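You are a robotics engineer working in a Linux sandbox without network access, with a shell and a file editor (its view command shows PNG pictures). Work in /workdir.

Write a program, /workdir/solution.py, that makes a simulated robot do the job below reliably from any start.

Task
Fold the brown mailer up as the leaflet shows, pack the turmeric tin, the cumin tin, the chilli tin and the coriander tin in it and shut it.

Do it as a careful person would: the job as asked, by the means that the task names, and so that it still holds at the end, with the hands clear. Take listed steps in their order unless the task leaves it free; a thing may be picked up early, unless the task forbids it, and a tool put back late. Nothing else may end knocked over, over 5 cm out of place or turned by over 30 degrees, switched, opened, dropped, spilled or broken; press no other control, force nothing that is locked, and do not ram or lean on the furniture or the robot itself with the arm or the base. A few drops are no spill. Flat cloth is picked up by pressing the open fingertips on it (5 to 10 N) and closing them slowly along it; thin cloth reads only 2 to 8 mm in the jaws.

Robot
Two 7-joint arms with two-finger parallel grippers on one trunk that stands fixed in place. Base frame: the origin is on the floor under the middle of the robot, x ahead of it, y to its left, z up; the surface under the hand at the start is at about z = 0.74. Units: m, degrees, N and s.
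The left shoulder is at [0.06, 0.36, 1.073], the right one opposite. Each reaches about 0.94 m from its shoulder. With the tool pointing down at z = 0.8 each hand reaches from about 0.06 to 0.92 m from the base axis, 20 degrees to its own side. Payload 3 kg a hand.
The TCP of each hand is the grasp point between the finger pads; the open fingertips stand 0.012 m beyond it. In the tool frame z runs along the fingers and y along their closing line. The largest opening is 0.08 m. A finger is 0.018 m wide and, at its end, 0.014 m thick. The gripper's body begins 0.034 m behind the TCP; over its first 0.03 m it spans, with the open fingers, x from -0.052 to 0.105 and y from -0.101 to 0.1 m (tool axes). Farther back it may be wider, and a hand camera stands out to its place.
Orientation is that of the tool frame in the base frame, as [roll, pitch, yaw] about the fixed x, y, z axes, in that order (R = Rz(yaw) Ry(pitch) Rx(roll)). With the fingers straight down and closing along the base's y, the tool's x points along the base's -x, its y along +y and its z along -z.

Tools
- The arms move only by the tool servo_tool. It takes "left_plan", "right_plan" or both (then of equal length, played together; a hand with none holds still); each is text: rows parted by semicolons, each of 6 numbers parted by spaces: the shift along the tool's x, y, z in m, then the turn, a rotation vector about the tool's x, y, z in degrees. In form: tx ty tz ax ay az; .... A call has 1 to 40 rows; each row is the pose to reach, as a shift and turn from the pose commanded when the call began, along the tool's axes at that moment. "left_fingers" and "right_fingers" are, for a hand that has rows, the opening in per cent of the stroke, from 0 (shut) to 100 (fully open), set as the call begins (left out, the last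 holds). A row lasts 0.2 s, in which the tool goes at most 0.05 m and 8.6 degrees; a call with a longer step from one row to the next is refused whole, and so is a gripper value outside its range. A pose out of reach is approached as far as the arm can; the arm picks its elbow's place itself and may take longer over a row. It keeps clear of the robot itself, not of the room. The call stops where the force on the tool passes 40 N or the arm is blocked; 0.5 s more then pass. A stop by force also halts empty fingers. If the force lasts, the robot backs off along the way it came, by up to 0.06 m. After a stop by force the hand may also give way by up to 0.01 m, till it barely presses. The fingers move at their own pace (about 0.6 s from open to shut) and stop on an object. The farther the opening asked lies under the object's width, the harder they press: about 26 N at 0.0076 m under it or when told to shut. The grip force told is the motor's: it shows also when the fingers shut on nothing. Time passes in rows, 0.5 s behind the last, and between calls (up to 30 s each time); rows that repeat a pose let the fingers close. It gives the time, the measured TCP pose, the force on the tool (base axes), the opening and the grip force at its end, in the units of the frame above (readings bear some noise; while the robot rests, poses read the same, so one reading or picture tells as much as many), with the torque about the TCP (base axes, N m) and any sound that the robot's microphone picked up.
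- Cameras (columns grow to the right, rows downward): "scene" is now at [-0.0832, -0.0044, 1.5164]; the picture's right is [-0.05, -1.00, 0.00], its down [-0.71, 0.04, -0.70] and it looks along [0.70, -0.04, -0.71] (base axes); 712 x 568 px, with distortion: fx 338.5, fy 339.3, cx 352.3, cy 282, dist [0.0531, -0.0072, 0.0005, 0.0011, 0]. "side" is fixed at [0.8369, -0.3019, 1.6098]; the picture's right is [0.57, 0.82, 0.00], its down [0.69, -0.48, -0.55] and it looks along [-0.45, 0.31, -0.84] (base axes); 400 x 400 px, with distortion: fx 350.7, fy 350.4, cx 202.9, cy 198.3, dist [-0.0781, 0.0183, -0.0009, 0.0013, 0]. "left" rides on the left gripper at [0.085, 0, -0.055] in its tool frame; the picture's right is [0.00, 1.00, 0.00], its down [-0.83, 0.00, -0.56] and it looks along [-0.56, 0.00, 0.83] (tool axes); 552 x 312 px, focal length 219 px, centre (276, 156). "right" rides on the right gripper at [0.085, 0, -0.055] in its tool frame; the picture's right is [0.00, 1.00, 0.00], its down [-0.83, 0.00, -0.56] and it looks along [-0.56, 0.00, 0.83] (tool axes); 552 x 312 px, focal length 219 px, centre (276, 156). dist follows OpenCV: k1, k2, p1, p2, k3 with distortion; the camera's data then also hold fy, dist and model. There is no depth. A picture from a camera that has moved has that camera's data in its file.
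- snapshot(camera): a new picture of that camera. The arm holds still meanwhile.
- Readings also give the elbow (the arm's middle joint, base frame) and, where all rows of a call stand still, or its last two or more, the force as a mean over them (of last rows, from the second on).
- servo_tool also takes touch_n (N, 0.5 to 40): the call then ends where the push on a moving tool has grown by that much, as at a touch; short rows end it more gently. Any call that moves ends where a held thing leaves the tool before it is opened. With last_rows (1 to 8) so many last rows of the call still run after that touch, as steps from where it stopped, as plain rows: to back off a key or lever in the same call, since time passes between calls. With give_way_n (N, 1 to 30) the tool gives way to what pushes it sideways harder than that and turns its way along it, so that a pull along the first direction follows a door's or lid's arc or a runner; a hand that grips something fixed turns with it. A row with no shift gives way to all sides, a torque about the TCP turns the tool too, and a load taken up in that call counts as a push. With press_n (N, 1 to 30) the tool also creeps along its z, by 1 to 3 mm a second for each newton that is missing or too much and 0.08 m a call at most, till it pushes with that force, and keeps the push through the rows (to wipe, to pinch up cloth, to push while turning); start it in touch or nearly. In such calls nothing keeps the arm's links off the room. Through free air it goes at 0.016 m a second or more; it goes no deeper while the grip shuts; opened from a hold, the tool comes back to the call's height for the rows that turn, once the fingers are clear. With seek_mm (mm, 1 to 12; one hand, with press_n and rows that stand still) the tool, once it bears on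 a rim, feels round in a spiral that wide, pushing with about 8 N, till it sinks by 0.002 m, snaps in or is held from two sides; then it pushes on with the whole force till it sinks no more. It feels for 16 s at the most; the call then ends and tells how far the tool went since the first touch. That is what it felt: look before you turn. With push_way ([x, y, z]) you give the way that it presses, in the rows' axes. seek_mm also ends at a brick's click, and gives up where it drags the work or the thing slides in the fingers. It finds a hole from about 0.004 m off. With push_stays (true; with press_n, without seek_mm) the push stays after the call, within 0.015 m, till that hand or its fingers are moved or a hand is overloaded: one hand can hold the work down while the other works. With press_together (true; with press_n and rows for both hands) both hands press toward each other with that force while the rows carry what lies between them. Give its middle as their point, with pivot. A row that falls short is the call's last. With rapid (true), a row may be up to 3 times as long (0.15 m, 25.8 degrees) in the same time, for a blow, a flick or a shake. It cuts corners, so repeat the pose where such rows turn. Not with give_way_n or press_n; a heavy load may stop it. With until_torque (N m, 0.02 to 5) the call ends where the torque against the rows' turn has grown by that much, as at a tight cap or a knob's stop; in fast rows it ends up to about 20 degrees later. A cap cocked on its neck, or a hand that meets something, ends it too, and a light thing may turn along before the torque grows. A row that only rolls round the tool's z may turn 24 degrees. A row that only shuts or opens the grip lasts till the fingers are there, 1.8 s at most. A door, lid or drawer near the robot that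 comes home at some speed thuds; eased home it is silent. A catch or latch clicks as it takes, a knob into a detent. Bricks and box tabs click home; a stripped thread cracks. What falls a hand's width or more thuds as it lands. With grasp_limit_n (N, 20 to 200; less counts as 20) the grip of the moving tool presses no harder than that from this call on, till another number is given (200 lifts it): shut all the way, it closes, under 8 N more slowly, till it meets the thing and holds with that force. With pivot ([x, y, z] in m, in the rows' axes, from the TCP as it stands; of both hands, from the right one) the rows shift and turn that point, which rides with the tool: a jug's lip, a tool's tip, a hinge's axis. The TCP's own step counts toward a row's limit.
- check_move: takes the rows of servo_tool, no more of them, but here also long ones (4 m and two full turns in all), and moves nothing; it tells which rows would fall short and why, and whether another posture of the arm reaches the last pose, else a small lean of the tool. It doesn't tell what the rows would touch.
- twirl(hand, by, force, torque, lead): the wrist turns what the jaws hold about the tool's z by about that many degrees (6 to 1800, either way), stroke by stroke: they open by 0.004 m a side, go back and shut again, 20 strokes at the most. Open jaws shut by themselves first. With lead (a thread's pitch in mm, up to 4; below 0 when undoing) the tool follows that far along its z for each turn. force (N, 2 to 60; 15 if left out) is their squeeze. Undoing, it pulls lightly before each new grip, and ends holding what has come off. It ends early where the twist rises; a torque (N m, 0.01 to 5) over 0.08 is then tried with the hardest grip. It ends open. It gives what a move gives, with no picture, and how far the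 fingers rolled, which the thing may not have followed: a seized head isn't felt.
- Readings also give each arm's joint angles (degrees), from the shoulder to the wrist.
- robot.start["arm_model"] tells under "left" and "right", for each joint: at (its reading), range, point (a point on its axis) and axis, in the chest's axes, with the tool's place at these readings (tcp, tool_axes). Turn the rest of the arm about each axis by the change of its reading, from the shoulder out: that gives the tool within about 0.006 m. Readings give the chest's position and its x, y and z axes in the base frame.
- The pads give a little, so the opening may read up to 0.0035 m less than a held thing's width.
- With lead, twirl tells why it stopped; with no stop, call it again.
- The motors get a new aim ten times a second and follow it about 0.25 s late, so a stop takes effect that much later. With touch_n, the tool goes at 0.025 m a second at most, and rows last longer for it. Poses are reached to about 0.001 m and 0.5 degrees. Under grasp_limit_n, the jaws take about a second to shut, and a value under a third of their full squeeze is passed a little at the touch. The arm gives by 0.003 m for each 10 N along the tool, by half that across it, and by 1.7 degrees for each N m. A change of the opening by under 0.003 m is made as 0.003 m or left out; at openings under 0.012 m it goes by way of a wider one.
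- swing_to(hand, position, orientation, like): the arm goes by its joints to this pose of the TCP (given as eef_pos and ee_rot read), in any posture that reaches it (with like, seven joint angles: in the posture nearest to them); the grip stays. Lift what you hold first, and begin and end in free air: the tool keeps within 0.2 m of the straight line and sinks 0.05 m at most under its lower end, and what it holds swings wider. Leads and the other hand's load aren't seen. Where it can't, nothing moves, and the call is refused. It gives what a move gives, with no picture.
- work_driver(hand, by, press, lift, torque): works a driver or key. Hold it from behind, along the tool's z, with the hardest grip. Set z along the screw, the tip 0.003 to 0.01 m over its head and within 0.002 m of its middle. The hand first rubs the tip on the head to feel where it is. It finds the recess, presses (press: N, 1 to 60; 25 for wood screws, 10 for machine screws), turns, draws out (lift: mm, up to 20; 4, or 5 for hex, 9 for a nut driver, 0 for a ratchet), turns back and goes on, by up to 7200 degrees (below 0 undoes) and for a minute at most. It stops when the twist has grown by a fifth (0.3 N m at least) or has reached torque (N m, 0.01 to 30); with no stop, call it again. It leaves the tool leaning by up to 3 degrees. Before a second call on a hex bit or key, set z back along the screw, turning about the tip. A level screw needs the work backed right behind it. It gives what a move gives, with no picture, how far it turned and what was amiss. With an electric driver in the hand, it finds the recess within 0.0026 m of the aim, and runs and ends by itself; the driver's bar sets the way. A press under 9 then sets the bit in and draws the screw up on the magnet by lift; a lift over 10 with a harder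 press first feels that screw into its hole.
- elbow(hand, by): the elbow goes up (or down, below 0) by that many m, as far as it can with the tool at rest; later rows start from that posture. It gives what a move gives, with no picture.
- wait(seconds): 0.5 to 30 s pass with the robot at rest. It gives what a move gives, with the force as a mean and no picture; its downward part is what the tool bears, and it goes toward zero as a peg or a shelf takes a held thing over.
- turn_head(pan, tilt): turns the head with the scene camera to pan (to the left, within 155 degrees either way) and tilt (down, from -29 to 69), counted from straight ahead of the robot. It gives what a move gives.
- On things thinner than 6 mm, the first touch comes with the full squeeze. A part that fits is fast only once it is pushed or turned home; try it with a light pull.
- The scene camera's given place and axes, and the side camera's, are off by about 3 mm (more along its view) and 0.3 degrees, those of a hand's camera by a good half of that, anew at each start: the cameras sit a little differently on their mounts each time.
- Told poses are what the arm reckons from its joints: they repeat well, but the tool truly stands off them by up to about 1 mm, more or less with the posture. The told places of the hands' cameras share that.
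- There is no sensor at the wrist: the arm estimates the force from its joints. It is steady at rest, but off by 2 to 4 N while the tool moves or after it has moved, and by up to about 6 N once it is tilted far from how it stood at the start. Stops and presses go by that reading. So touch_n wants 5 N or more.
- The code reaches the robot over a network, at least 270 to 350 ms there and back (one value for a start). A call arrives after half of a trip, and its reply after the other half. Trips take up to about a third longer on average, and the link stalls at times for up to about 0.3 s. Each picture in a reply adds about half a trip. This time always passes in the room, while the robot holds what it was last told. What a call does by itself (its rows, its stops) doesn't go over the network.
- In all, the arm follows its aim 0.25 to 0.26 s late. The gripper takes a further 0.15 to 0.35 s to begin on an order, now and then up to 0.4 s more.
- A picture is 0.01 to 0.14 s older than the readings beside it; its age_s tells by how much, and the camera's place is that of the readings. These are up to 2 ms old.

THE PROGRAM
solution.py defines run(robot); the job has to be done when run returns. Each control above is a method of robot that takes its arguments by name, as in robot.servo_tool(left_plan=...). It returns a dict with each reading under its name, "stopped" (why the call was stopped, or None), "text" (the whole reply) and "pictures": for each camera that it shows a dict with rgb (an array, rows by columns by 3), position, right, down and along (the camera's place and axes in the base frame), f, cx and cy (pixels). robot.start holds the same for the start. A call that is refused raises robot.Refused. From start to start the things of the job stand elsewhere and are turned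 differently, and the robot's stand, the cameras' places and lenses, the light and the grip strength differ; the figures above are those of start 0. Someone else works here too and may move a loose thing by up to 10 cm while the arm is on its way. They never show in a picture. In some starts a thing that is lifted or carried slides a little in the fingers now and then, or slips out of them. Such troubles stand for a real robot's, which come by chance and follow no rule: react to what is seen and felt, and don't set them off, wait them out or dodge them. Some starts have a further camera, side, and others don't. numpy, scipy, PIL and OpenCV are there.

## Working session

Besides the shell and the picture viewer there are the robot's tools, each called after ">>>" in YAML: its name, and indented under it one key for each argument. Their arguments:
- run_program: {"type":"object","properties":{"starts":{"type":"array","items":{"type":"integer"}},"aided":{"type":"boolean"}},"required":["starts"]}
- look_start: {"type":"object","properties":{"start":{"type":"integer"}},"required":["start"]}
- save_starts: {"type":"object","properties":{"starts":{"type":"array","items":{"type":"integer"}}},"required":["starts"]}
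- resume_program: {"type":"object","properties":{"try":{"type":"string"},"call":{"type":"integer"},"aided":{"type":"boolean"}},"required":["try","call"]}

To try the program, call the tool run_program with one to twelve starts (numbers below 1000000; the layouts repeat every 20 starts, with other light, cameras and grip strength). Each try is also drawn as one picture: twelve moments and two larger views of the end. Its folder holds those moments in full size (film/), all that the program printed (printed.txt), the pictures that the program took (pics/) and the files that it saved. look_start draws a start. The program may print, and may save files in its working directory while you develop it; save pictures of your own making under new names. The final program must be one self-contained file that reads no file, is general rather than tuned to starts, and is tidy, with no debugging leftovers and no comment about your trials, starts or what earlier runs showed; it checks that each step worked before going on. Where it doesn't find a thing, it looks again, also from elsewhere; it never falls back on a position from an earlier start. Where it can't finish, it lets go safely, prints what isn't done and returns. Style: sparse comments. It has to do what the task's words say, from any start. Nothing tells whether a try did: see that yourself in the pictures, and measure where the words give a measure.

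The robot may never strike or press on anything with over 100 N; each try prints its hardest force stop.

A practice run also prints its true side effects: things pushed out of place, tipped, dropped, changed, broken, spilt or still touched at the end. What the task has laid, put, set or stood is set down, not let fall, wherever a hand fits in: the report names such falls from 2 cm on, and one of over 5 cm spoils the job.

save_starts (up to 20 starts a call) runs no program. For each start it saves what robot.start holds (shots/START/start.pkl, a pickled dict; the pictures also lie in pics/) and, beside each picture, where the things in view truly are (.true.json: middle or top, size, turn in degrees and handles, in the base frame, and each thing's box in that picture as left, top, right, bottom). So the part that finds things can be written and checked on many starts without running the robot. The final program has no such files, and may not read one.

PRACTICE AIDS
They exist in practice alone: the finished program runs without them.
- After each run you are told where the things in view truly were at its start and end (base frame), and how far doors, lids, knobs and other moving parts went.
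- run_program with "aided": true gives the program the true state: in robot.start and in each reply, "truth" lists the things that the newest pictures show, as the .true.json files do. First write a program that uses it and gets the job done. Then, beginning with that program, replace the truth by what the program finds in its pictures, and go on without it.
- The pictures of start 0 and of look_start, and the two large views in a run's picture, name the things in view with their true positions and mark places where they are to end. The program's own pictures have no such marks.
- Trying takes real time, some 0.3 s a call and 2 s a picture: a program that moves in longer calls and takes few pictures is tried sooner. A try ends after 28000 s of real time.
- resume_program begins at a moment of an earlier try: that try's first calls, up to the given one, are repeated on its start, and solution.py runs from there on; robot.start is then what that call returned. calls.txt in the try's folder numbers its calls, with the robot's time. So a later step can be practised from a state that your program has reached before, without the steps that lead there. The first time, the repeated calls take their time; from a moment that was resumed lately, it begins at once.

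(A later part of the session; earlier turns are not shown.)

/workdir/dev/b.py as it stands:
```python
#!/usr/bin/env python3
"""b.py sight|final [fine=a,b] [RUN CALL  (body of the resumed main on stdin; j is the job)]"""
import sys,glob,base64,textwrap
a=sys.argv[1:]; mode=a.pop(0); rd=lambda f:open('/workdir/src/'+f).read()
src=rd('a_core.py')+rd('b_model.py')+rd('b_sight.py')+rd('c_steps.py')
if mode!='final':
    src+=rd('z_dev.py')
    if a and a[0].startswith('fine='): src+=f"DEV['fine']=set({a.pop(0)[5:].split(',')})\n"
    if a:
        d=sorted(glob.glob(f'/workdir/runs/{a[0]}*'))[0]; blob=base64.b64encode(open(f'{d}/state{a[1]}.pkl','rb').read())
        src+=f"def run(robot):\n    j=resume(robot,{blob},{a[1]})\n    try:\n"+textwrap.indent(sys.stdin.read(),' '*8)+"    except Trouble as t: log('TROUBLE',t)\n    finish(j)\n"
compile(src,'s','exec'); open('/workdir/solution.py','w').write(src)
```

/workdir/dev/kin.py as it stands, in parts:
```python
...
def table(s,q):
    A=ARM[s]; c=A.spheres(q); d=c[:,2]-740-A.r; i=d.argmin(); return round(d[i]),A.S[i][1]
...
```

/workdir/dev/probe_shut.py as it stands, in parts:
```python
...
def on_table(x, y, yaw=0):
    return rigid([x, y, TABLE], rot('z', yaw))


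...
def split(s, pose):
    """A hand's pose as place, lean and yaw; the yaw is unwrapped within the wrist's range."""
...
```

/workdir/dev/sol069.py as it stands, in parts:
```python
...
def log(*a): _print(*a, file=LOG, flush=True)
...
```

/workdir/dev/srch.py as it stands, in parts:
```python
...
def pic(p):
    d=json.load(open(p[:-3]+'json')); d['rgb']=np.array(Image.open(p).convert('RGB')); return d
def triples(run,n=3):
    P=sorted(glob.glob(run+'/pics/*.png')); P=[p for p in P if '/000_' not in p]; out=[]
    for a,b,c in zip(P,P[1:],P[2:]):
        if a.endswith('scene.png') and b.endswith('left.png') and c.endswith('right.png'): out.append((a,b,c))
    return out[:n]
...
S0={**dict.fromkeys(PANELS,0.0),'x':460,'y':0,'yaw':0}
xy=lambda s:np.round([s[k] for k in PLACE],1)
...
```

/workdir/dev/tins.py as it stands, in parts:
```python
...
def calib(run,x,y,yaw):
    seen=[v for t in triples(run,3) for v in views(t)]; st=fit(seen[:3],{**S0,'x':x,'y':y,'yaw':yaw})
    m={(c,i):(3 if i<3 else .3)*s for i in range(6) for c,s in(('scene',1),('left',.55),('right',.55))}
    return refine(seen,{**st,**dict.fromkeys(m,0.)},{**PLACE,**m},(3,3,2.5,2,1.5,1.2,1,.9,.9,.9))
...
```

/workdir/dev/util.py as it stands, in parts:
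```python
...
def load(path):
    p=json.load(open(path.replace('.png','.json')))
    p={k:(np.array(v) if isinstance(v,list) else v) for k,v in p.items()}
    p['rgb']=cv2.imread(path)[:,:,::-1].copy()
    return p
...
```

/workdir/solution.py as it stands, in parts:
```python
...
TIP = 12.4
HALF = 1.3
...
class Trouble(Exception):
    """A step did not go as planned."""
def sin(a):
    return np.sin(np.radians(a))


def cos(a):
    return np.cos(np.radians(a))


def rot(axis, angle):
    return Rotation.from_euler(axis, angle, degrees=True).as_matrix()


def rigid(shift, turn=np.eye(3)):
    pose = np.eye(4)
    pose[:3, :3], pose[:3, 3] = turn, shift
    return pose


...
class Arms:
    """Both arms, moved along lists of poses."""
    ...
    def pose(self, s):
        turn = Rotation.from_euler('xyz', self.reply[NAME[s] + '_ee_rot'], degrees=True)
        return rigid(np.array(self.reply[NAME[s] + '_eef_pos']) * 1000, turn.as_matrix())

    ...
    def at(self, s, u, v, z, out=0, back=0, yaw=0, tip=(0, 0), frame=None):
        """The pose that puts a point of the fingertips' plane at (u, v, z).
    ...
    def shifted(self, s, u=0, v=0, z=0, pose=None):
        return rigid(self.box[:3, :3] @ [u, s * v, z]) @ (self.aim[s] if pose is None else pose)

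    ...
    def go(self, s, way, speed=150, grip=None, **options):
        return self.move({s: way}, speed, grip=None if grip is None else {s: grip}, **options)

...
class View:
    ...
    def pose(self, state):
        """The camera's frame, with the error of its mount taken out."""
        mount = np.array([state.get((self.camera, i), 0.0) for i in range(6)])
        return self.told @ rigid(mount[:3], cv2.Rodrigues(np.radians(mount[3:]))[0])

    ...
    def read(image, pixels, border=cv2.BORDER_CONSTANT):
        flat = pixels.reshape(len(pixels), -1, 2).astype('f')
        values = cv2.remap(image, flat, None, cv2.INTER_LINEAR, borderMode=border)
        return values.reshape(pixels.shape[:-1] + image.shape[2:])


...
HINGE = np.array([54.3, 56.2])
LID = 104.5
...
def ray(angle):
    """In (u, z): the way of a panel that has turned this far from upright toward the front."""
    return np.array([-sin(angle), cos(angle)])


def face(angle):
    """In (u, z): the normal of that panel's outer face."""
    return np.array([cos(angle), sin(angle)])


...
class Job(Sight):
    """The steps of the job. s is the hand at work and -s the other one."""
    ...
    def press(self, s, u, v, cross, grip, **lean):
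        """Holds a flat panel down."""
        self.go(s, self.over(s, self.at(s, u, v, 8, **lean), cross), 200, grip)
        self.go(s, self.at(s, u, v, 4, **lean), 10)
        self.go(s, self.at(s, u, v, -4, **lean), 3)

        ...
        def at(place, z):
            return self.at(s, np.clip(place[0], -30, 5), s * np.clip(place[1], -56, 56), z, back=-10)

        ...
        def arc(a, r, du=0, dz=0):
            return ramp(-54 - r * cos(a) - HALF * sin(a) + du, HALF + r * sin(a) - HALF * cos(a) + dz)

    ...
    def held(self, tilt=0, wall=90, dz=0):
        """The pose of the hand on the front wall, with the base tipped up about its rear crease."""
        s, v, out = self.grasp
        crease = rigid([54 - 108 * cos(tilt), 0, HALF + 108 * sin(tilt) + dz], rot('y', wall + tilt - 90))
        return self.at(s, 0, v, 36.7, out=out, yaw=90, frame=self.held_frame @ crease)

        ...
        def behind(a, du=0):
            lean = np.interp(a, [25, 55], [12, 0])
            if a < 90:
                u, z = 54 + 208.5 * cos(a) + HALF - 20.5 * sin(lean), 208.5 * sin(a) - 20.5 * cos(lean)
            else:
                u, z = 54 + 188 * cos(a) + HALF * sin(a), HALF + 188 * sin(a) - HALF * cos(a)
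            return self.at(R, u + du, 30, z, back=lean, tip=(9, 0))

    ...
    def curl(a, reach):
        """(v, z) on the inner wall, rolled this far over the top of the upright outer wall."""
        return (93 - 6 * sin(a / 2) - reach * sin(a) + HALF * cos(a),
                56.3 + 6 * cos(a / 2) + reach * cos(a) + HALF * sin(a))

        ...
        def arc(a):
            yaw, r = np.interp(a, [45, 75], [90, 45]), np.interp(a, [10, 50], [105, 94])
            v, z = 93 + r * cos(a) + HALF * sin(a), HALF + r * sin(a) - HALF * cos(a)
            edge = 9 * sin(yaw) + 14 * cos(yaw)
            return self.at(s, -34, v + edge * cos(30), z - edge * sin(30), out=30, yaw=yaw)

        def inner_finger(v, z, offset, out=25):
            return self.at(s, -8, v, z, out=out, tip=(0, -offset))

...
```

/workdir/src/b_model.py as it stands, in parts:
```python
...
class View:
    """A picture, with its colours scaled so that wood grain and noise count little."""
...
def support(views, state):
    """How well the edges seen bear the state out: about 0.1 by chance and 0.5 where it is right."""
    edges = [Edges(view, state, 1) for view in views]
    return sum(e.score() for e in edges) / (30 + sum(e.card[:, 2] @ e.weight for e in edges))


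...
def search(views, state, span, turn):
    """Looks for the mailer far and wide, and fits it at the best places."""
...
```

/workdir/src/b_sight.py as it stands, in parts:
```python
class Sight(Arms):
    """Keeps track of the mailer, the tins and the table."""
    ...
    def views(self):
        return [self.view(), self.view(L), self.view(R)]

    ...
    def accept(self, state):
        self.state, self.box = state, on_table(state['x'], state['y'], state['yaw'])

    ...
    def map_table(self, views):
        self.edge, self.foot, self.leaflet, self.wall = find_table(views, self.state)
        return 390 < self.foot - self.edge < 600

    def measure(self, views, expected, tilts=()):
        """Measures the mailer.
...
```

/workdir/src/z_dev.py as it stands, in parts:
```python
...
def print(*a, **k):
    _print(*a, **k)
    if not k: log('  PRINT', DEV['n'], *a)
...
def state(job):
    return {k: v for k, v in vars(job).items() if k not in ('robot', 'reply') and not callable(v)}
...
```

```bash
cd /workdir && cat dev/tins.py | head -20; ls runs/091_start304/pics/*.png | sed 's/.*\///' | tr '\n' ' ' | cut -c1-1500; grep -c snapshot <(head -163 runs/091_start304/calls.txt); cat dev/lq.py
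```

```text
import sys,os; os.environ['OMP_NUM_THREADS']=os.environ['OPENBLAS_NUM_THREADS']='1'; sys.path.insert(0,'dev')
from srch import *
import srch,pickle
def calib(run,x,y,yaw):
    seen=[v for t in triples(run,3) for v in views(t)]; st=fit(seen[:3],{**S0,'x':x,'y':y,'yaw':yaw})
    m={(c,i):(3 if i<3 else .3)*s for i in range(6) for c,s in(('scene',1),('left',.55),('right',.55))}
    return refine(seen,{**st,**dict.fromkeys(m,0.)},{**PLACE,**m},(3,3,2.5,2,1.5,1.2,1,.9,.9,.9))
def maps(V,st,grid):
    o=[]
    for view in V:
        px=view.project(st,grid); pale,seen=view.read(view.pale*view.clear,px),view.read(view.clear,px)
        o.append(roundness(pale*np.clip(view.read(view.colour,px)[...,2]+1.1,0,1),np.maximum(pale,.7-seen),13,20.5))
    return o
if __name__=='__main__':
    run='runs/091_start17012'; st=calib(run,498,-35,29); T=triples(run,999); T.sort(key=lambda t:int(t[0].split('/')[-1].split('_')[0]))
    grid=padded_grid((440,570),(-90,90),27); ims=[]
    for t in T[30::3]:
        V=[View('scene',pic(t[0])),View('left',pic(t[1]),40),View('right',pic(t[2]),40)]; M=maps(V,st,grid)
        print(t[0][-14:-10],V[1].told[:3,3].round().astype(int),*['/'.join('%d'%(100*max(0,m[norm(grid[...,:2]-p,axis=2)<8].max())) for m in M) for p in ((524,30),(524,-30),(482,30),(482,-30))],len(find_labels(V,st,(345,890),(-610,450))))
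        if len(ims)<6 and T.index(t)%9==3:
000_left.png 000_right.png 000_scene.png 000_side.png 007_scene.png 009_scene.png 010_left.png 011_right.png 014_scene.png 015_left.png 016_right.png 019_scene.png 020_left.png 021_right.png 025_scene.png 026_left.png 027_right.png 028_scene.png 029_left.png 030_right.png 034_left.png 047_scene.png 048_left.png 049_right.png 053_right.png 064_scene.png 065_left.png 066_right.png 070_left.png 081_scene.png 082_left.png 083_right.png 086_right.png 097_scene.png 098_left.png 099_right.png 101_scene.png 102_left.png 103_right.png 110_scene.png 111_left.png 112_right.png 115_scene.png 116_left.png 117_right.png 123_scene.png 124_left.png 125_right.png 145_scene.png 146_left.png 147_right.png 152_scene.png 153_left.png 154_right.png 160_scene.png 161_left.png 162_right.png 185_scene.png 186_left.png 187_right.png 190_scene.png 191_left.png 192_right.png 202_scene.png 203_left.png 204_right.png 206_scene.png 207_left.png 208_right.png 214_scene.png 215_left.png 216_right.png 226_scene.png 227_left.png 228_right.png 230_scene.png 231_left.png 232_right.png 242_scene.png 243_left.png 244_right.png 246_scene.png 247_left.png 248_right.png 258_scene.png 259_left.png 260_right.png 
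56
#!/usr/bin/env python3
# only the odd lines of the logs of a run
import sys,glob,re
run=sys.argv[1] if sys.argv[1:] else sorted(glob.glob('/workdir/runs/*'))[-1].split('/')[-1][:3]
for d in sorted(glob.glob(f'/workdir/runs/{run}*')):
    out=[]
    for l in open(d+'/log.txt'):
        l=re.sub(r' +',' ',l.strip()).replace('[ ','['); w=l.split()
        pairs=[abs(int(a)-int(b)) for k,a,b in re.findall(r'(\w+):(-?\d+)/(-?\d+)',l) if not(k=='back' and 30<int(b)<37)]
        if l.startswith('<'): keep=max(pairs+[0])>9 or re.search(r'tins|\ds |s0\.|err',l)
        elif l.startswith('['): keep='click' not in l
        elif w[0]=='END': keep=1; l=re.sub(r' \w+=(8[7-9]|9[0-2])\b','',l).replace("'",'').replace(', ',',')
        elif w[0] in('PRINT','TROUBLE'): keep=1
        else: keep=re.search(r'F(3[1-9]|[4-9]\d)',l) or w[1] in sys.argv[2:]
        if keep: out.append(l[:170])
    print('==',d.split('/')[-1],' | '.join(out)[:2200])
```

```bash
cd /workdir && cat > dev/tip.py <<'EOF'
import sys; sys.path.insert(0,'dev')
from tins import *
run='runs/091_start304'; T=triples(run,999)
s=search(views(T[0]),S0,200,60); st=calib(run,s['x'],s['y'],s['yaw'])
def V(n,wl,wr):
    t=[t for t in T if f'/{n}_' in t[0]][0]; return [View('scene',pic(t[0])),View('left',pic(t[1]),wl),View('right',pic(t[2]),wr)]
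j=Sight.__new__(Sight); j.loose=[]; j.usual=support(views(T[0]),st); j.state=st; j.map_table([v for t in T[:3] for v in views(t)])
j.accept({**st,'x':j.edge+88,'y':60,'yaw':-3})
def show(r,v,t): print(r,xy(j.state),{k:round(j.state[k]) for k in ['base']+j.loose},round(support(v,j.state),2),round(j.usual,2),round(time.process_time()-t,1))
t=time.process_time(); v=V(123,80,0); show(j.measure(v,{'front wall':85,'left front ear':-7,'right front ear':-7}),v,t)
j.box=on_table(min(500,j.foot-275),-40); j.loose.append('back wall'); keep=dict(j.state),j.usual,j.box
for tilts in (),(10,16,22,28):
    j.state,j.usual,j.box=dict(keep[0]),*keep[1:]
    t=time.process_time(); v=V(160,20,23); show(j.measure(v,{k:j.state[k] for k in j.loose},tilts),v,t)
EOF
python3 dev/tip.py
```

```text
True [380.   60.8  -3.5] {'base': 0, 'front wall': 0, 'left front ear': -1, 'right front ear': -2} 0.47 0.47 1.5
True [451.8 -40.4   0. ] {'base': 0, 'front wall': 90, 'back wall': 0, 'left front ear': -8, 'right front ear': -8} 0.44 0.45 2.6
True [451.8 -40.4   0. ] {'base': 0, 'front wall': 90, 'back wall': 0, 'left front ear': -8, 'right front ear': -8} 0.44 0.45 12.9
```

```bash
cd /workdir && sed -i 's/V(123,80,0)/V(145,80,0)/; s/V(160,20,23)/V(185,20,23)/' dev/tip.py && python3 dev/tip.py
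```

```text
True [382.3  60.2  -2.6] {'base': 0, 'front wall': 84, 'left front ear': -8, 'right front ear': -8} 0.48 0.47 1.5
True [443.6 -40.7  -2.6] {'base': 0, 'front wall': 89, 'back wall': 1, 'left front ear': 1, 'right front ear': 3} 0.3 0.47 18.8
True [444.  -41.2  -2.2] {'base': 22, 'front wall': 81, 'back wall': 22, 'left front ear': -8, 'right front ear': -8} 0.47 0.47 14.0
```

```bash
cd /workdir; python3 - <<'EOF'
import glob,re,collections
D=collections.defaultdict(list)
for f in glob.glob('runs/07[4-6]*/log.txt'):
    for l in open(f):
        w=l.split(); m=re.search(r' F(\d+)',l)
        if w and w[0].isdigit() and m: D[w[1]].append(int(m[1]))
for k,v in D.items(): print(k,len(v),sorted(v)[::-1][:8])
EOF
for r in runs/07[89]* runs/085* runs/091*; do [ -s $r/printed.txt ] && { echo -n "$r: "; cut -c1-110 $r/printed.txt | sort | uniq -c | tr '\n' '|'; echo; }; done
```

```text
bend_back 10 [26, 26, 26, 25, 24, 24, 24, 23]
let_go 10 [29, 24, 24, 23, 22, 21, 21, 20]
push_back 10 [29, 26, 25, 25, 24, 24, 23, 22]
raise_back 10 [29, 26, 25, 25, 24, 24, 23, 22]
lock_side 16 [28, 24, 24, 24, 24, 24, 24, 23]
fold_side 8 [28, 24, 24, 24, 24, 24, 22, 21]
raise_front 8 [27, 24, 24, 24, 23, 23, 21, 21]
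ease_wing 2 [20, 20]
runs/079_start2004:       1 Starting again on shutting the lid: stopped in row 26 (right hand): the force on the tool passed its limit at |      1 Starting again on shutting the lid: stopped in row 27 (right hand): the force on the tool passed its limit at |
runs/085_start17012:       1 Not done, with all that follows it: the mailer was not found|
runs/091_start17012:       1 Starting again on packing the tins: stopped in row 1 (left hand): the force on the tool passed its limit at 53|      1 Starting again on packing the tins: stopped in row 1 (left hand): the force on the tool passed its limit at 55|
runs/091_start304:       1 Not done, with all that follows it: the back wall|      1 Starting again on the back wall: stopped in row 11 (right hand): the force on the tool passed its limit at 40 |      4 Starting again on the back wall: the mailer is not where it should be|
runs/091_start345:       1 Starting again on shutting the lid: stopped in row 23 (right hand): the force on the tool passed its limit at |
runs/091_start352:       1 Starting again on shutting the lid: stopped in row 21 (right hand): the force on the tool passed its limit at |
```

```bash
cd /workdir && cat dev/probe_tail.py | cut -c1-260; for s in 352 345; do echo == $s; awk '$1>=478 && $1<=525 {printf "%s:%.1f%s ", $1, $2-p, substr($4,1,2)} {p=$2}' runs/091_start$s/calls.txt; echo; done
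```

```text
def run(robot):
    from PIL import Image
    j = Job(robot); r = robot.start
    print(r.get('stopped')); print({k: np.round(r[k], 3).tolist() for k in r if k.endswith(('_force', 'torque', 'eef_pos', 'width', 'elbow'))})
    for c in ('scene', 'left', 'right'): j.snapshot(c)
    T = {x['name'][13:]: x for x in j.reply.get('truth', [])}
    print({k: (T[k].get('now'), T[k].get('centre')) for k in ('', 'lid', 'tuck flap', 'right lid wing', 'left lid wing', 'right wall top') if k in T})
== 352
478:5.0se 479:1.6se 480:2.6se 481:1.6se 482:4.3se 483:2.0se 484:0.3sn 485:0.5sn 486:0.5sn 487:5.3se 488:1.4se 489:3.8se 490:6.0se 491:4.8se 492:2.0se 493:3.0se 494:3.1se 495:0.3sn 496:0.5sn 497:0.5sn 498:4.7se 499:4.9se 500:2.0se 501:2.8se 502:2.9se 503:2.0se 504:4.0se 505:3.0se 506:1.7se 507:1.6se 508:1.7sw 509:0.3sn 510:0.6sn 511:0.4sn 512:6.6se 513:1.5se 514:3.8se 515:3.7se 516:6.3se 517:2.2se 518:2.8se 519:20.9wa 520:2.2se 521:1.4se 522:1.2se 523:2.7se 524:3.0se 525:5.8wa 
== 345
478:0.5sn 479:0.5sn 480:4.3se 481:0.3sn 482:0.6sn 483:0.5sn 484:2.1se 485:2.8se 486:4.5se 487:3.0se 488:1.5se 489:1.8se 490:1.7se 491:2.0se 492:2.3se 493:5.0se 494:1.7se 495:3.5se 496:1.5se 497:4.3se 498:2.2se 499:0.4sn 500:0.4sn 501:0.6sn 502:6.0se 503:1.4se 504:3.9se 505:5.3se 506:4.1se 507:2.0se 508:3.0se 509:3.1se 510:0.4sn 511:0.6sn 512:0.5sn 513:4.8se 514:5.3se 515:2.0se 516:3.1se 517:2.8se 518:2.8se 519:4.0se 520:3.1se 521:1.6se 522:1.7se 523:1.7sw 524:1.5sw 525:0.4sn 
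```

```bash
cd /workdir && cat dev/final_v3.py dev/probe_tail.py > solution.py && echo ok
```

```text
ok
```

>>> resume_program:
  try: "091_start352"
  call: 499
  aided: true

```text
start 352: the program ran to its end; ended at 1074 s after 3 calls; force stops 1, the hardest at 42 N; side effects: kit lid is still touched; kit flap is still touched; kit right side is still touched; picture: runs/094_start352/film.png
truly, at the start (base frame, m): brown mailer middle [0.497, -0.035, 0.741], turned -61.0 degrees; turmeric tin middle [0.598, 0.22, 0.753], turned -164.0 degrees; brown mailer inside top [0.501, -0.033, 0.743], turned -61.0 degrees; cumin tin middle [0.841, 0.101, 0.753], turned 56.0 degrees; chilli tin middle [0.662, -0.299, 0.753], turned 16.0 degrees; coriander tin middle [0.601, -0.416, 0.753], turned -143.0 degrees; brown mailer left back ear middle [0.512, 0.103, 0.741], turned to 0.0 degrees (shut 90.0, open 0.0); brown mailer left lid wing middle [0.589, 0.134, 0.741], turned to 0.0 degrees (shut 90.0, open 0.0); brown mailer right inner wall middle [0.587, -0.194, 0.741], turned to 0.0 degrees (shut 90.0, open 0.0); brown mailer left outer wall middle [0.438, 0.071, 0.741], turned to -0.0 degrees (shut 90.0, open 0.0); brown mailer left wall top middle [0.423, 0.097, 0.741], turned to 0.0 degrees (shut 90.0, open 0.0); brown mailer left inner wall middle [0.408, 0.124, 0.741], turned to 0.0 degrees (shut 90.0, open 0.0); brown mailer right front ear middle [0.483, -0.173, 0.741], turned to -0.0 degrees (shut 90.0, open 0.0); brown mailer right wall top middle [0.572, -0.167, 0.741], turned to 0.0 degrees (shut 90.0, open 0.0); brown mailer back wall middle [0.569, 0.005, 0.741], turned to -0.0 degrees (shut 90.0, open 0.0); brown mailer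 right outer wall middle [0.557, -0.14, 0.741], turned to -0.0 degrees (shut 90.0, open 0.0)
truly, at the end (base frame, m): brown mailer middle [0.506, 0.005, 0.741], turned -87.0 degrees; turmeric tin middle [0.485, 0.033, 0.756], turned -130.0 degrees; brown mailer inside top [0.51, 0.005, 0.743], turned -87.0 degrees; cumin tin middle [0.531, 0.037, 0.756], turned 126.0 degrees; chilli tin middle [0.532, -0.023, 0.756], turned 3.0 degrees; coriander tin middle [0.489, -0.025, 0.756], turned -164.0 degrees; brown mailer right wall top middle [0.51, -0.085, 0.797], turned to 89.5 degrees (shut 90.0, open 0.0); brown mailer tuck flap middle [0.49, 0.004, 0.866], turned to 113.4 degrees (shut 90.0, open 0.0); brown mailer right outer wall middle [0.51, -0.089, 0.769], turned to 89.5 degrees (shut 90.0, open 0.0); brown mailer right lid wing middle [0.518, -0.078, 0.832], turned to 87.8 degrees (shut 90.0, open 0.0); brown mailer right inner wall middle [0.51, -0.082, 0.77], turned to 89.8 degrees (shut 90.0, open 0.0); brown mailer lid middle [0.531, 0.006, 0.841], turned to 29.9 degrees (shut 90.0, open 0.0); brown mailer left lid wing middle [0.51, 0.088, 0.832], turned to 87.7 degrees (shut 90.0, open 0.0); brown mailer back wall middle [0.559, 0.007, 0.769], turned to 91.3 degrees (shut 90.0, open 0.0); brown mailer front wall middle [0.452, 0.002, 0.769], turned to 89.5 degrees (shut 90.0, open 0.0); brown mailer left wall top middle [0.502, 0.095, 0.796], turned to 90.7 degrees (shut 90.0, open 0.0)
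truly, parts that move: brown mailer left back ear turns from 90 (shut) to 0 (open) degrees: 0 at the start, 0 to 0 on the way, 0 at the end; brown mailer left lid wing turns from 90 (shut) to 0 (open) degrees: 0 at the start, 0 to 103.3 on the way, 87.7 at the end; brown mailer right inner wall turns from 90 (shut) to 0 (open) degrees: 0 at the start, 0 to 89.8 on the way, 89.8 at the end; brown mailer left outer wall turns from 90 (shut) to 0 (open) degrees: -0 at the start, -0 to 89.5 on the way, 89.5 at the end; brown mailer left wall top turns from 90 (shut) to 0 (open) degrees: 0 at the start, 0 to 90.7 on the way, 90.7 at the end; brown mailer left inner wall turns from 90 (shut) to 0 (open) degrees: 0 at the start, 0 to 88.5 on the way, 88.5 at the end; brown mailer right front ear turns from 90 (shut) to 0 (open) degrees: -0 at the start, -0 to 89.5 on the way, 89.5 at the end; brown mailer right wall top turns from 90 (shut) to 0 (open) degrees: 0 at the start, 0 to 89.5 on the way, 89.5 at the end
stopped in row 21 (right hand): the force on the tool passed its limit at 42 N (the readings are from after the stop); the commanded pose is now the measured one
{'left_eef_pos': [0.508, -0.018, 0.87], 'left_force': [-2.0, 1.5, 1.6], 'left_wrist_torque': [-0.06, -0.09, 0.13], 'left_width': 0.043, 'left_finger_force': 2.8, 'left_elbow': [0.231, 0.254, 1.33], 'right_eef_pos': [0.5, -0.101, 0.804], 'right_force': [0.8, 0.1, -1.3], 'right_wrist_torque': [-0.06, -0.02, 0.25], 'right_width': 0.056, 'right_finger_force': 0.1, 'right_elbow': [0.252, -0.296, 1.33]}
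{'': (None, [0.489, -0.025, 0.756]), 'lid': (29.9, [0.531, 0.006, 0.841]), 'tuck flap': (113.4, [0.49, 0.004, 0.866]), 'right lid wing': (87.8, [0.518, -0.078, 0.832]), 'left lid wing': (87.7, [0.51, 0.088, 0.832]), 'right wall top': (89.5, [0.51, -0.085, 0.797])}
```

```bash
cd /workdir && cp dev/final_v3.py solution.py && ls runs/094_start352/film runs/094_start352/pics | tr '\n' ' ' && python3 - <<'EOF'
import cv2,glob,numpy as np
F=sorted(glob.glob('runs/094_start352/film/*.png')+glob.glob('runs/094_start352/film/*.jpg'))
im=cv2.imread('runs/094_start352/film.png'); print(im.shape)
P=[sorted(glob.glob(f'runs/094_start352/pics/*_{c}.png'))[-1] for c in('scene','right')]
a=cv2.resize(cv2.imread(P[0])[150:400,220:520],(720,600),interpolation=cv2.INTER_CUBIC)
h=im.shape[0]; b=im[int(h*.6):]; b=cv2.resize(b,(1440,int(b.shape[0]*1440/b.shape[1])))
c=cv2.resize(cv2.imread(P[1]),(720,407)); c=np.vstack([c,np.zeros((193,720,3),np.uint8)])
cv2.imwrite('/tmp/a.png',np.vstack([np.hstack([a,c]),b]))
EOF
```

```text
runs/094_start352/film: 00_1043s.png 01_1043s.png 02_1043s.png 03_1073s.png 04_1073s.png 05_1073s.png 06_1073s.png 07_1073s.png 08_1073s.png 09_1074s.png 10_1074s.png 11_1074s.png  runs/094_start352/pics: 552_scene.json 552_scene.png 553_left.json 553_left.png 554_right.json 554_right.png (1000, 1280, 3)
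```

View /tmp/a.png

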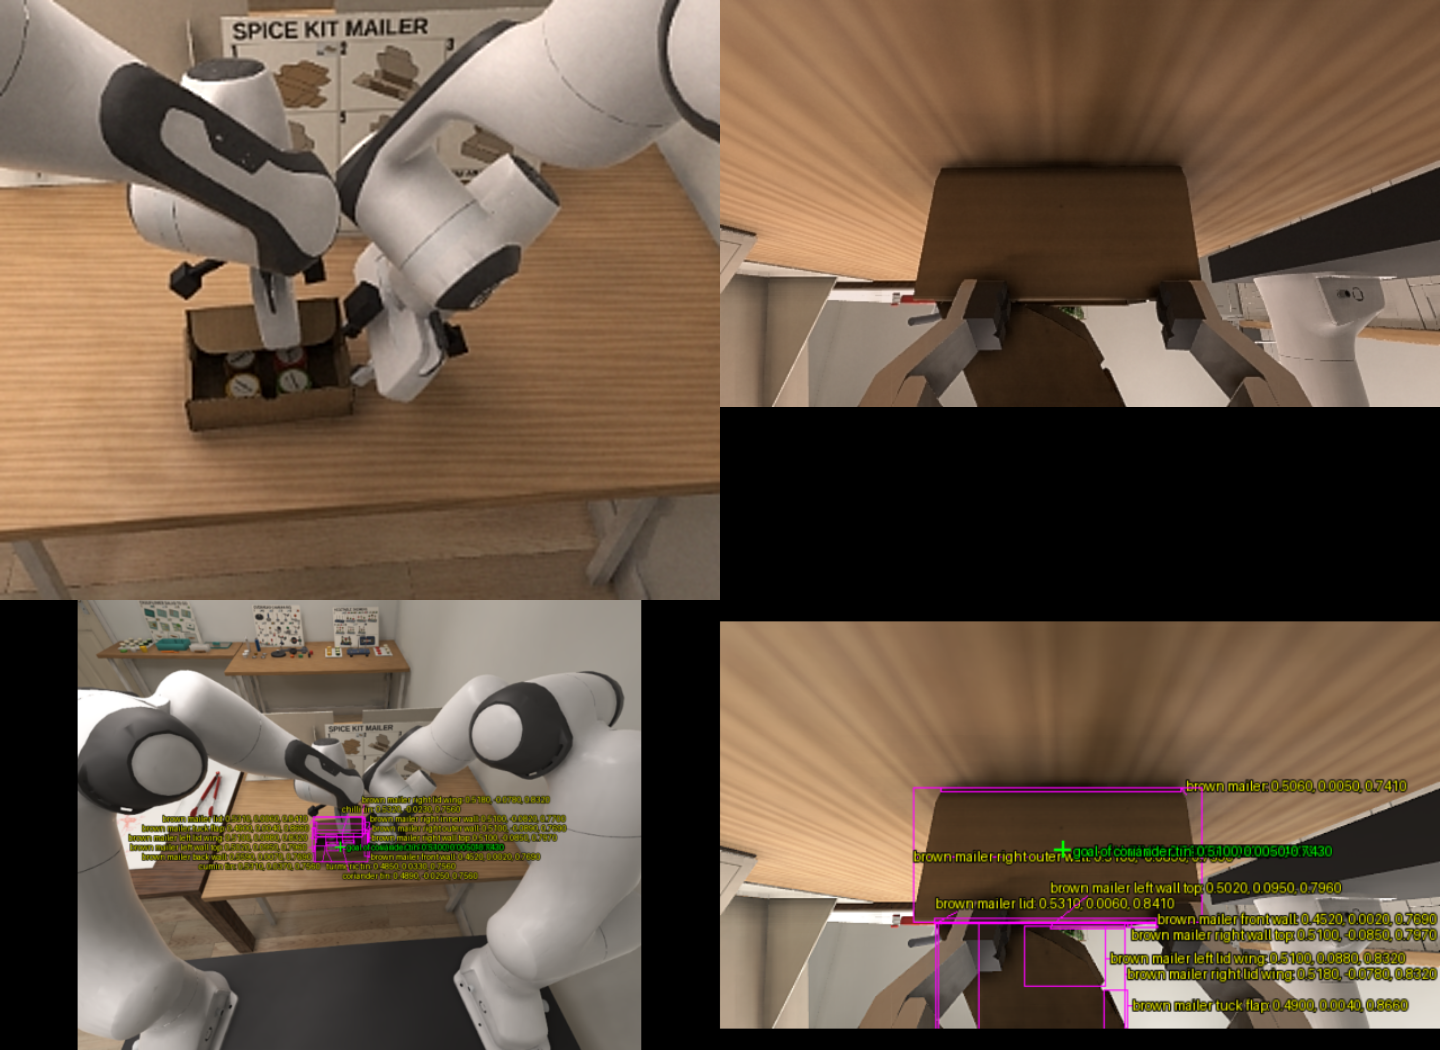

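```bash
cd /workdir && cat > dev/probe_tail2.py <<'EOF'

def run(robot):
    j = Job(robot); s = L; gap = 43.5
    # the box frame from the pinning hand's pose
    j.box = on_table(506, 5, 3)
    F = lambda k: np.round(j.reply[k + '_force']).astype(int).tolist()
    print('pin', (inv(j.box) @ j.pose(R) @ [0, 0, TIP, 1]).round(1), F('right'))
    def on_top(a, reach, back):
        u, z = HINGE + reach * ray(a) + HALF * face(a)
        return j.at(s, u, -15, z, back=back, out=8, yaw=90, tip=(9, gap / 2))
    def straddle(a):
        back = np.interp(a, [0, 50, 72], [25, 0, -12])
        tuck = np.interp(a, [45, 58, 66, 72], [112, 118, 118, 112])
        front = HALF * face(a) + gap * np.array([-cos(back), sin(back)]) - LID * ray(a)
        return on_top(a, (HALF - front @ face(a + tuck)) / (ray(a) @ face(a + tuck)), back)
    start = straddle(0)
    j.go(s, [j.shifted(s, *(25 * ray(-18))[:1], 0, 25 * ray(-18)[1], start), start], 30)
    for a in range(4, 70, 4):
        ok = j.go(s, straddle(a), 30, soft=True)
        print(a, F('left'), F('right'), np.round(j.reply['right_wrist_torque'], 2).tolist(), (j.pose(R)[:3, 3]).round(1), '' if ok else j.reply['stopped'][:70])
        if not ok: break
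EOF
cat dev/final_v3.py dev/probe_tail2.py > solution.py
```

```text
(no output)
```

>>> resume_program:
  try: "091_start352"
  call: 498

```text
start 352: the program ran to its end; ended at 1089 s after 18 calls; force stops 0; side effects: kit lid is still touched; kit flap is still touched; kit right side is still touched; kit right roll is still touched; picture: runs/095_start352/film.png
truly, at the start (base frame, m): brown mailer middle [0.497, -0.035, 0.741], turned -61.0 degrees; turmeric tin middle [0.598, 0.22, 0.753], turned -164.0 degrees; brown mailer inside top [0.501, -0.033, 0.743], turned -61.0 degrees; cumin tin middle [0.841, 0.101, 0.753], turned 56.0 degrees; chilli tin middle [0.662, -0.299, 0.753], turned 16.0 degrees; coriander tin middle [0.601, -0.416, 0.753], turned -143.0 degrees; brown mailer left back ear middle [0.512, 0.103, 0.741], turned to 0.0 degrees (shut 90.0, open 0.0); brown mailer left lid wing middle [0.589, 0.134, 0.741], turned to 0.0 degrees (shut 90.0, open 0.0); brown mailer right inner wall middle [0.587, -0.194, 0.741], turned to 0.0 degrees (shut 90.0, open 0.0); brown mailer left outer wall middle [0.438, 0.071, 0.741], turned to -0.0 degrees (shut 90.0, open 0.0); brown mailer left wall top middle [0.423, 0.097, 0.741], turned to 0.0 degrees (shut 90.0, open 0.0); brown mailer left inner wall middle [0.408, 0.124, 0.741], turned to 0.0 degrees (shut 90.0, open 0.0); brown mailer right front ear middle [0.483, -0.173, 0.741], turned to -0.0 degrees (shut 90.0, open 0.0); brown mailer right wall top middle [0.572, -0.167, 0.741], turned to 0.0 degrees (shut 90.0, open 0.0); brown mailer back wall middle [0.569, 0.005, 0.741], turned to -0.0 degrees (shut 90.0, open 0.0); brown mailer right outer wall middle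 [0.557, -0.14, 0.741], turned to -0.0 degrees (shut 90.0, open 0.0)
truly, at the end (base frame, m): brown mailer middle [0.506, 0.004, 0.741], turned -88.0 degrees; turmeric tin middle [0.486, 0.033, 0.756], turned -130.0 degrees; brown mailer inside top [0.51, 0.005, 0.743], turned -88.0 degrees; cumin tin middle [0.531, 0.036, 0.756], turned 126.0 degrees; chilli tin middle [0.533, -0.023, 0.756], turned 3.0 degrees; coriander tin middle [0.49, -0.025, 0.756], turned -164.0 degrees; brown mailer right wall top middle [0.51, -0.086, 0.797], turned to 89.5 degrees (shut 90.0, open 0.0); brown mailer right lid wing middle [0.506, -0.078, 0.801], turned to 88.2 degrees (shut 90.0, open 0.0); brown mailer tuck flap middle [0.465, 0.003, 0.817], turned to 115.2 degrees (shut 90.0, open 0.0); brown mailer lid middle [0.512, 0.005, 0.819], turned to 64.0 degrees (shut 90.0, open 0.0); brown mailer right outer wall middle [0.51, -0.089, 0.769], turned to 89.6 degrees (shut 90.0, open 0.0); brown mailer right inner wall middle [0.51, -0.082, 0.77], turned to 89.7 degrees (shut 90.0, open 0.0); brown mailer right front ear middle [0.48, -0.087, 0.768], turned to 89.5 degrees (shut 90.0, open 0.0); brown mailer front wall middle [0.452, 0.002, 0.769], turned to 89.5 degrees (shut 90.0, open 0.0); brown mailer back wall middle [0.56, 0.007, 0.769], turned to 91.0 degrees (shut 90.0, open 0.0); brown mailer left lid wing middle [0.499, 0.087, 0.801], turned to 88.1 degrees (shut 90.0, open 0.0)
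truly, parts that move: brown mailer left back ear turns from 90 (shut) to 0 (open) degrees: 0 at the start, 0 to 0 on the way, 0 at the end; brown mailer left lid wing turns from 90 (shut) to 0 (open) degrees: 0 at the start, 0 to 103.3 on the way, 88.1 at the end; brown mailer right inner wall turns from 90 (shut) to 0 (open) degrees: 0 at the start, 0 to 89.7 on the way, 89.7 at the end; brown mailer left outer wall turns from 90 (shut) to 0 (open) degrees: -0 at the start, -0 to 89.5 on the way, 89.5 at the end; brown mailer left wall top turns from 90 (shut) to 0 (open) degrees: 0 at the start, 0 to 90.7 on the way, 90.7 at the end; brown mailer left inner wall turns from 90 (shut) to 0 (open) degrees: 0 at the start, 0 to 88.5 on the way, 88.5 at the end; brown mailer right front ear turns from 90 (shut) to 0 (open) degrees: -0 at the start, -0 to 89.5 on the way, 89.5 at the end; brown mailer right wall top turns from 90 (shut) to 0 (open) degrees: 0 at the start, 0 to 89.5 on the way, 89.5 at the end
pin [-11.3 -97.7  54.3   1. ] [-5, -2, 18]
4 [-1, 0, 6] [-4, -1, 17] [0.07, 0.26, 0.35] [ 500.1 -100.3  804.4] 
8 [-1, 1, 4] [-3, -2, 17] [0.06, 0.3, 0.37] [ 500.2 -100.4  804.4] 
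12 [0, 1, 5] [-4, -2, 17] [0.08, 0.27, 0.34] [ 500.2 -100.3  804.4] 
16 [1, 1, 3] [-4, -1, 17] [0.07, 0.24, 0.36] [ 500.2 -100.3  804.4] 
20 [2, -1, 3] [-3, -1, 17] [0.09, 0.26, 0.36] [ 500.2 -100.3  804.4] 
24 [2, 2, 4] [-4, -2, 17] [0.08, 0.28, 0.36] [ 500.2 -100.3  804.4] 
28 [1, 2, 5] [-4, -1, 17] [0.06, 0.23, 0.36] [ 500.2 -100.3  804.4] 
32 [0, 3, 7] [-4, -2, 17] [0.07, 0.24, 0.35] [ 500.2 -100.3  804.4] 
36 [1, 2, 4] [-4, -1, 17] [0.09, 0.26, 0.36] [ 500.2 -100.3  804.4] 
40 [0, 2, 5] [-4, -2, 17] [0.08, 0.27, 0.36] [ 500.3 -100.3  804.4] 
44 [1, 1, 5] [-4, -1, 16] [0.07, 0.26, 0.37] [ 500.3 -100.3  804.4] 
48 [0, 3, 6] [-4, -1, 17] [0.07, 0.27, 0.36] [ 500.3 -100.3  804.4] 
52 [-2, 2, 7] [-3, -1, 16] [0.07, 0.25, 0.38] [ 500.3 -100.3  804.4] 
56 [-2, 3, 8] [-3, -1, 16] [0.09, 0.23, 0.39] [ 500.3 -100.3  804.4] 
60 [-2, 2, 7] [-3, -1, 16] [0.08, 0.26, 0.35] [ 500.3 -100.3  804.4] 
64 [-2, 2, 8] [-3, -1, 16] [0.07, 0.29, 0.34] [ 500.3 -100.3  804.4] 
68 [-1, 1, 7] [-3, -1, 16] [0.08, 0.29, 0.35] [ 500.4 -100.3  804.4]
```

```bash
cd /workdir && python3 - <<'EOF'
s=open('dev/probe_tail2.py').read()
i=s.index("    for a in range(4, 70, 4):")
s=s[:i]+'''    P0 = j.aim[R] = j.at(R, -11.3, 97.7, 47.5, out=35, yaw=90) if False else j.aim[R]
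    tip = (j.pose(R) @ [0, 0, TIP, 1])[:3]
    def lean(d):
        T = j.box[:3, :3] @ rot('x', d) @ j.box[:3, :3].T
        return rigid(tip - T @ tip, T) @ P0
    last = 0
    for a in (22, 30, 38):
        j.go(s, [straddle(b) for b in np.linspace(last, a, 5)], 30, soft=True); last = a
        for d in (-1, -2, -3, -4, -6, -8):
            ok = j.go(R, lean(d), 10, turn=4, soft=True)
            print(a, d, F('left'), F('right'), np.round(j.reply['right_wrist_torque'], 1).tolist(), '' if ok else j.reply['text'][:150])
            if not ok or abs(j.reply['left_force'][1]) > 6: break
        j.go(R, lean(0), 10, turn=10, soft=True)
'''
open('dev/probe_tail3.py','w').write(s)
EOF
cat dev/final_v3.py dev/probe_tail3.py > solution.py
```

```text
(no output)
```

>>> resume_program:
  try: "091_start352"
  call: 498

```text
start 352: the program ran to its end; ended at 1108 s after 25 calls; force stops 0; side effects: kit lid is still touched; kit flap is still touched; kit right side is still touched; kit right roll is still touched; picture: runs/096_start352/film.png
truly, at the start (base frame, m): brown mailer middle [0.497, -0.035, 0.741], turned -61.0 degrees; turmeric tin middle [0.598, 0.22, 0.753], turned -164.0 degrees; brown mailer inside top [0.501, -0.033, 0.743], turned -61.0 degrees; cumin tin middle [0.841, 0.101, 0.753], turned 56.0 degrees; chilli tin middle [0.662, -0.299, 0.753], turned 16.0 degrees; coriander tin middle [0.601, -0.416, 0.753], turned -143.0 degrees; brown mailer left back ear middle [0.512, 0.103, 0.741], turned to 0.0 degrees (shut 90.0, open 0.0); brown mailer left lid wing middle [0.589, 0.134, 0.741], turned to 0.0 degrees (shut 90.0, open 0.0); brown mailer right inner wall middle [0.587, -0.194, 0.741], turned to 0.0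 degrees (shut 90.0, open 0.0); brown mailer left outer wall middle [0.438, 0.071, 0.741], turned to -0.0 degrees (shut 90.0, open 0.0); brown mailer left wall top middle [0.423, 0.097, 0.741], turned to 0.0 degrees (shut 90.0, open 0.0); brown mailer left inner wall middle [0.408, 0.124, 0.741], turned to 0.0 degrees (shut 90.0, open 0.0); brown mailer right front ear middle [0.483, -0.173, 0.741], turned to -0.0 degrees (shut 90.0, open 0.0); brown mailer right wall top middle [0.572, -0.167, 0.741], turned to 0.0 degrees (shut 90.0, open 0.0); brown mailer back wall middle [0.569, 0.005, 0.741], turned to -0.0 degrees (shut 90.0, open 0.0); brown mailer right outer wall middle [0.557, -0.14, 0.741], turned to -0.0 degrees (shut 90.0, open 0.0)
truly, at the end (base frame, m): brown mailer middle [0.507, 0.006, 0.741], turned -87.0 degrees; turmeric tin middle [0.486, 0.034, 0.756], turned -130.0 degrees; brown mailer inside top [0.511, 0.006, 0.743], turned -87.0 degrees; cumin tin middle [0.532, 0.038, 0.756], turned 127.0 degrees; chilli tin middle [0.533, -0.022, 0.756], turned 3.0 degrees; coriander tin middle [0.49, -0.024, 0.756], turned -164.0 degrees; brown mailer right wall top middle [0.511, -0.084, 0.797], turned to 89.5 degrees (shut 90.0, open 0.0); brown mailer tuck flap middle [0.485, 0.005, 0.861], turned to 112.2 degrees (shut 90.0, open 0.0); brown mailer right outer wall middle [0.511, -0.087, 0.769], turned to 90.4 degrees (shut 90.0, open 0.0); brown mailer right lid wing middle [0.516, -0.077, 0.828], turned to 87.9 degrees (shut 90.0, open 0.0); brown mailer right inner wall middle [0.511, -0.08, 0.769], turned to 89.8 degrees (shut 90.0, open 0.0); brown mailer lid middle [0.528, 0.007, 0.839], turned to 34.7 degrees (shut 90.0, open 0.0); brown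 mailer right front ear middle [0.48, -0.086, 0.768], turned to 90.0 degrees (shut 90.0, open 0.0); brown mailer front wall middle [0.453, 0.003, 0.769], turned to 89.5 degrees (shut 90.0, open 0.0); brown mailer left lid wing middle [0.508, 0.088, 0.828], turned to 87.7 degrees (shut 90.0, open 0.0); brown mailer back wall middle [0.56, 0.008, 0.769], turned to 91.4 degrees (shut 90.0, open 0.0)
truly, parts that move: brown mailer left back ear turns from 90 (shut) to 0 (open) degrees: 0 at the start, 0 to 0 on the way, 0 at the end; brown mailer left lid wing turns from 90 (shut) to 0 (open) degrees: 0 at the start, 0 to 87.7 on the way, 87.7 at the end; brown mailer right inner wall turns from 90 (shut) to 0 (open) degrees: 0 at the start, 0 to 89.8 on the way, 89.8 at the end; brown mailer left outer wall turns from 90 (shut) to 0 (open) degrees: -0 at the start, -0 to -0 on the way, -0 at the end; brown mailer left wall top turns from 90 (shut) to 0 (open) degrees: 0 at the start, 0 to 0 on the way, 0 at the end; brown mailer left inner wall turns from 90 (shut) to 0 (open) degrees: 0 at the start, 0 to 0 on the way, 0 at the end; brown mailer right front ear turns from 90 (shut) to 0 (open) degrees: -0 at the start, -0 to 90 on the way, 90 at the end; brown mailer right wall top turns from 90 (shut) to 0 (open) degrees: 0 at the start, 0 to 89.5 on the way, 89.5 at the end
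pin [-11.3 -97.7  54.3   1. ] [-5, -2, 18]
22 -1 [0, 1, 2] [-4, 0, 18] [0.0, 0.3, 0.2] 
22 -2 [0, 1, 2] [-2, 0, 16] [-0.0, 0.2, 0.3] 
22 -3 [0, 0, 2] [-1, -3, 17] [0.1, 0.3, 0.3] 
22 -4 [0, 1, 2] [-1, 0, 16] [0.2, 0.5, 0.3] 
22 -6 [0, 1, 2] [-3, -2, 16] [0.0, 0.4, 0.2] 
22 -8 [0, 1, 3] [-2, -4, 18] [0.1, 0.4, 0.4] 
30 -1 [0, 1, 5] [-2, 0, 15] [0.2, 0.3, 0.2] 
30 -2 [1, 0, 4] [-2, -2, 16] [0.1, 0.3, 0.2] 
30 -3 [1, 1, 4] [-2, -1, 17] [0.2, 0.4, 0.1] 
30 -4 [1, 1, 4] [-1, -1, 14] [0.1, 0.4, 0.3] 
30 -6 [1, 0, 4] [-2, -5, 12] [0.4, 0.3, -0.1] 
30 -8 [1, 1, 4] [-2, -4, 15] [0.3, 0.5, 0.2] 
38 -1 [-1, 1, 5] [-1, -3, 17] [0.0, 0.4, 0.2] 
38 -2 [-1, 2, 6] [0, -3, 16] [0.0, 0.5, 0.2] 
38 -3 [-1, 1, 5] [-1, 0, 16] [0.0, 0.4, 0.1] 
38 -4 [-1, 0, 4] [-2, -1, 14] [0.1, 0.3, 0.2] 
38 -6 [-1, 1, 5] [-2, -4, 16] [0.3, 0.5, 0.4] 
38 -8 [-1, 2, 5] [-2, -6, 10] [0.4, 0.3, 0.2]
```

```bash
cd /workdir && cat > dev/inj.py <<'EOF'
"""dev build that raises a made-up Trouble once after the calls on given source lines, by start"""
import pickle,subprocess,sys,json
PLAN=json.load(open(sys.argv[1]))
subprocess.run(['python3','dev/b.py','sight'],check=True); src=open('solution.py').read(); lines=src.split('\n'); table={}
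for st,subs in PLAN.items():
    d=pickle.load(open(f'shots/{st}/start.pkl','rb')); key=(*d['left_eef_pos'],*d['right_eef_pos']); table[tuple(map(float,key))]=o=[]
    for sub in subs:
        n=[i+1 for i,l in enumerate(lines) if sub in l]; assert len(n)==1,(sub,n); o+=n
src+=f'''
INJ={table}; _c2=Arms.call
def call2(self,tool,**a):
    o=_c2(self,tool,**a); r=self.robot.start; todo=INJ[min(INJ,key=lambda k:norm(np.r_[r['left_eef_pos'],r['right_eef_pos']]-k))]; f=sys._getframe()
    while f and tool!='snapshot':
        if f.f_lineno in todo and f.f_code.co_filename==call2.__code__.co_filename: todo.remove(f.f_lineno); raise Trouble('INJ '+f.f_code.co_name+str(f.f_lineno-f.f_code.co_firstlineno))
        f=f.f_back
    return o
Arms.call=call2
'''
open('solution.py','w').write(src)
EOF
cat > /tmp/inj.json <<'EOF'
{"301":["self.go(s, self.held(dz=0.5), 8)","self.go(-s, self.held(dz=-3), 10)"],
 "302":["[self.held(a, max(84, 90 - a)) for a in range(5, 55, 5)]","[arc(a) for a in range(10, 81, 5)]"],
 "303":["[self.held(a, 86) for a in range(49, 29, -5)]","inner_finger(*self.curl(90, 38), 29, 20)"],
 "305":["[arc(a, 54.5, 6.5","[behind(a, -1) for a in range(14, 50, 4)]","self.go(s, at(19), 20)"],
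 "306":["[arc(145, 42), arc(151, 42)]","(*range(52, 93, 4), *range(100, 149, 4))","(118, 104, 94, 86)"],
 "308":["self.press(L, 0, 194, 70, 50, yaw=90)","[at(a, 40, 35) for a in range(0, 91, 15)]"]}
EOF
python3 dev/inj.py /tmp/inj.json && python3 -m py_compile solution.py
```

```text
(no output)
```

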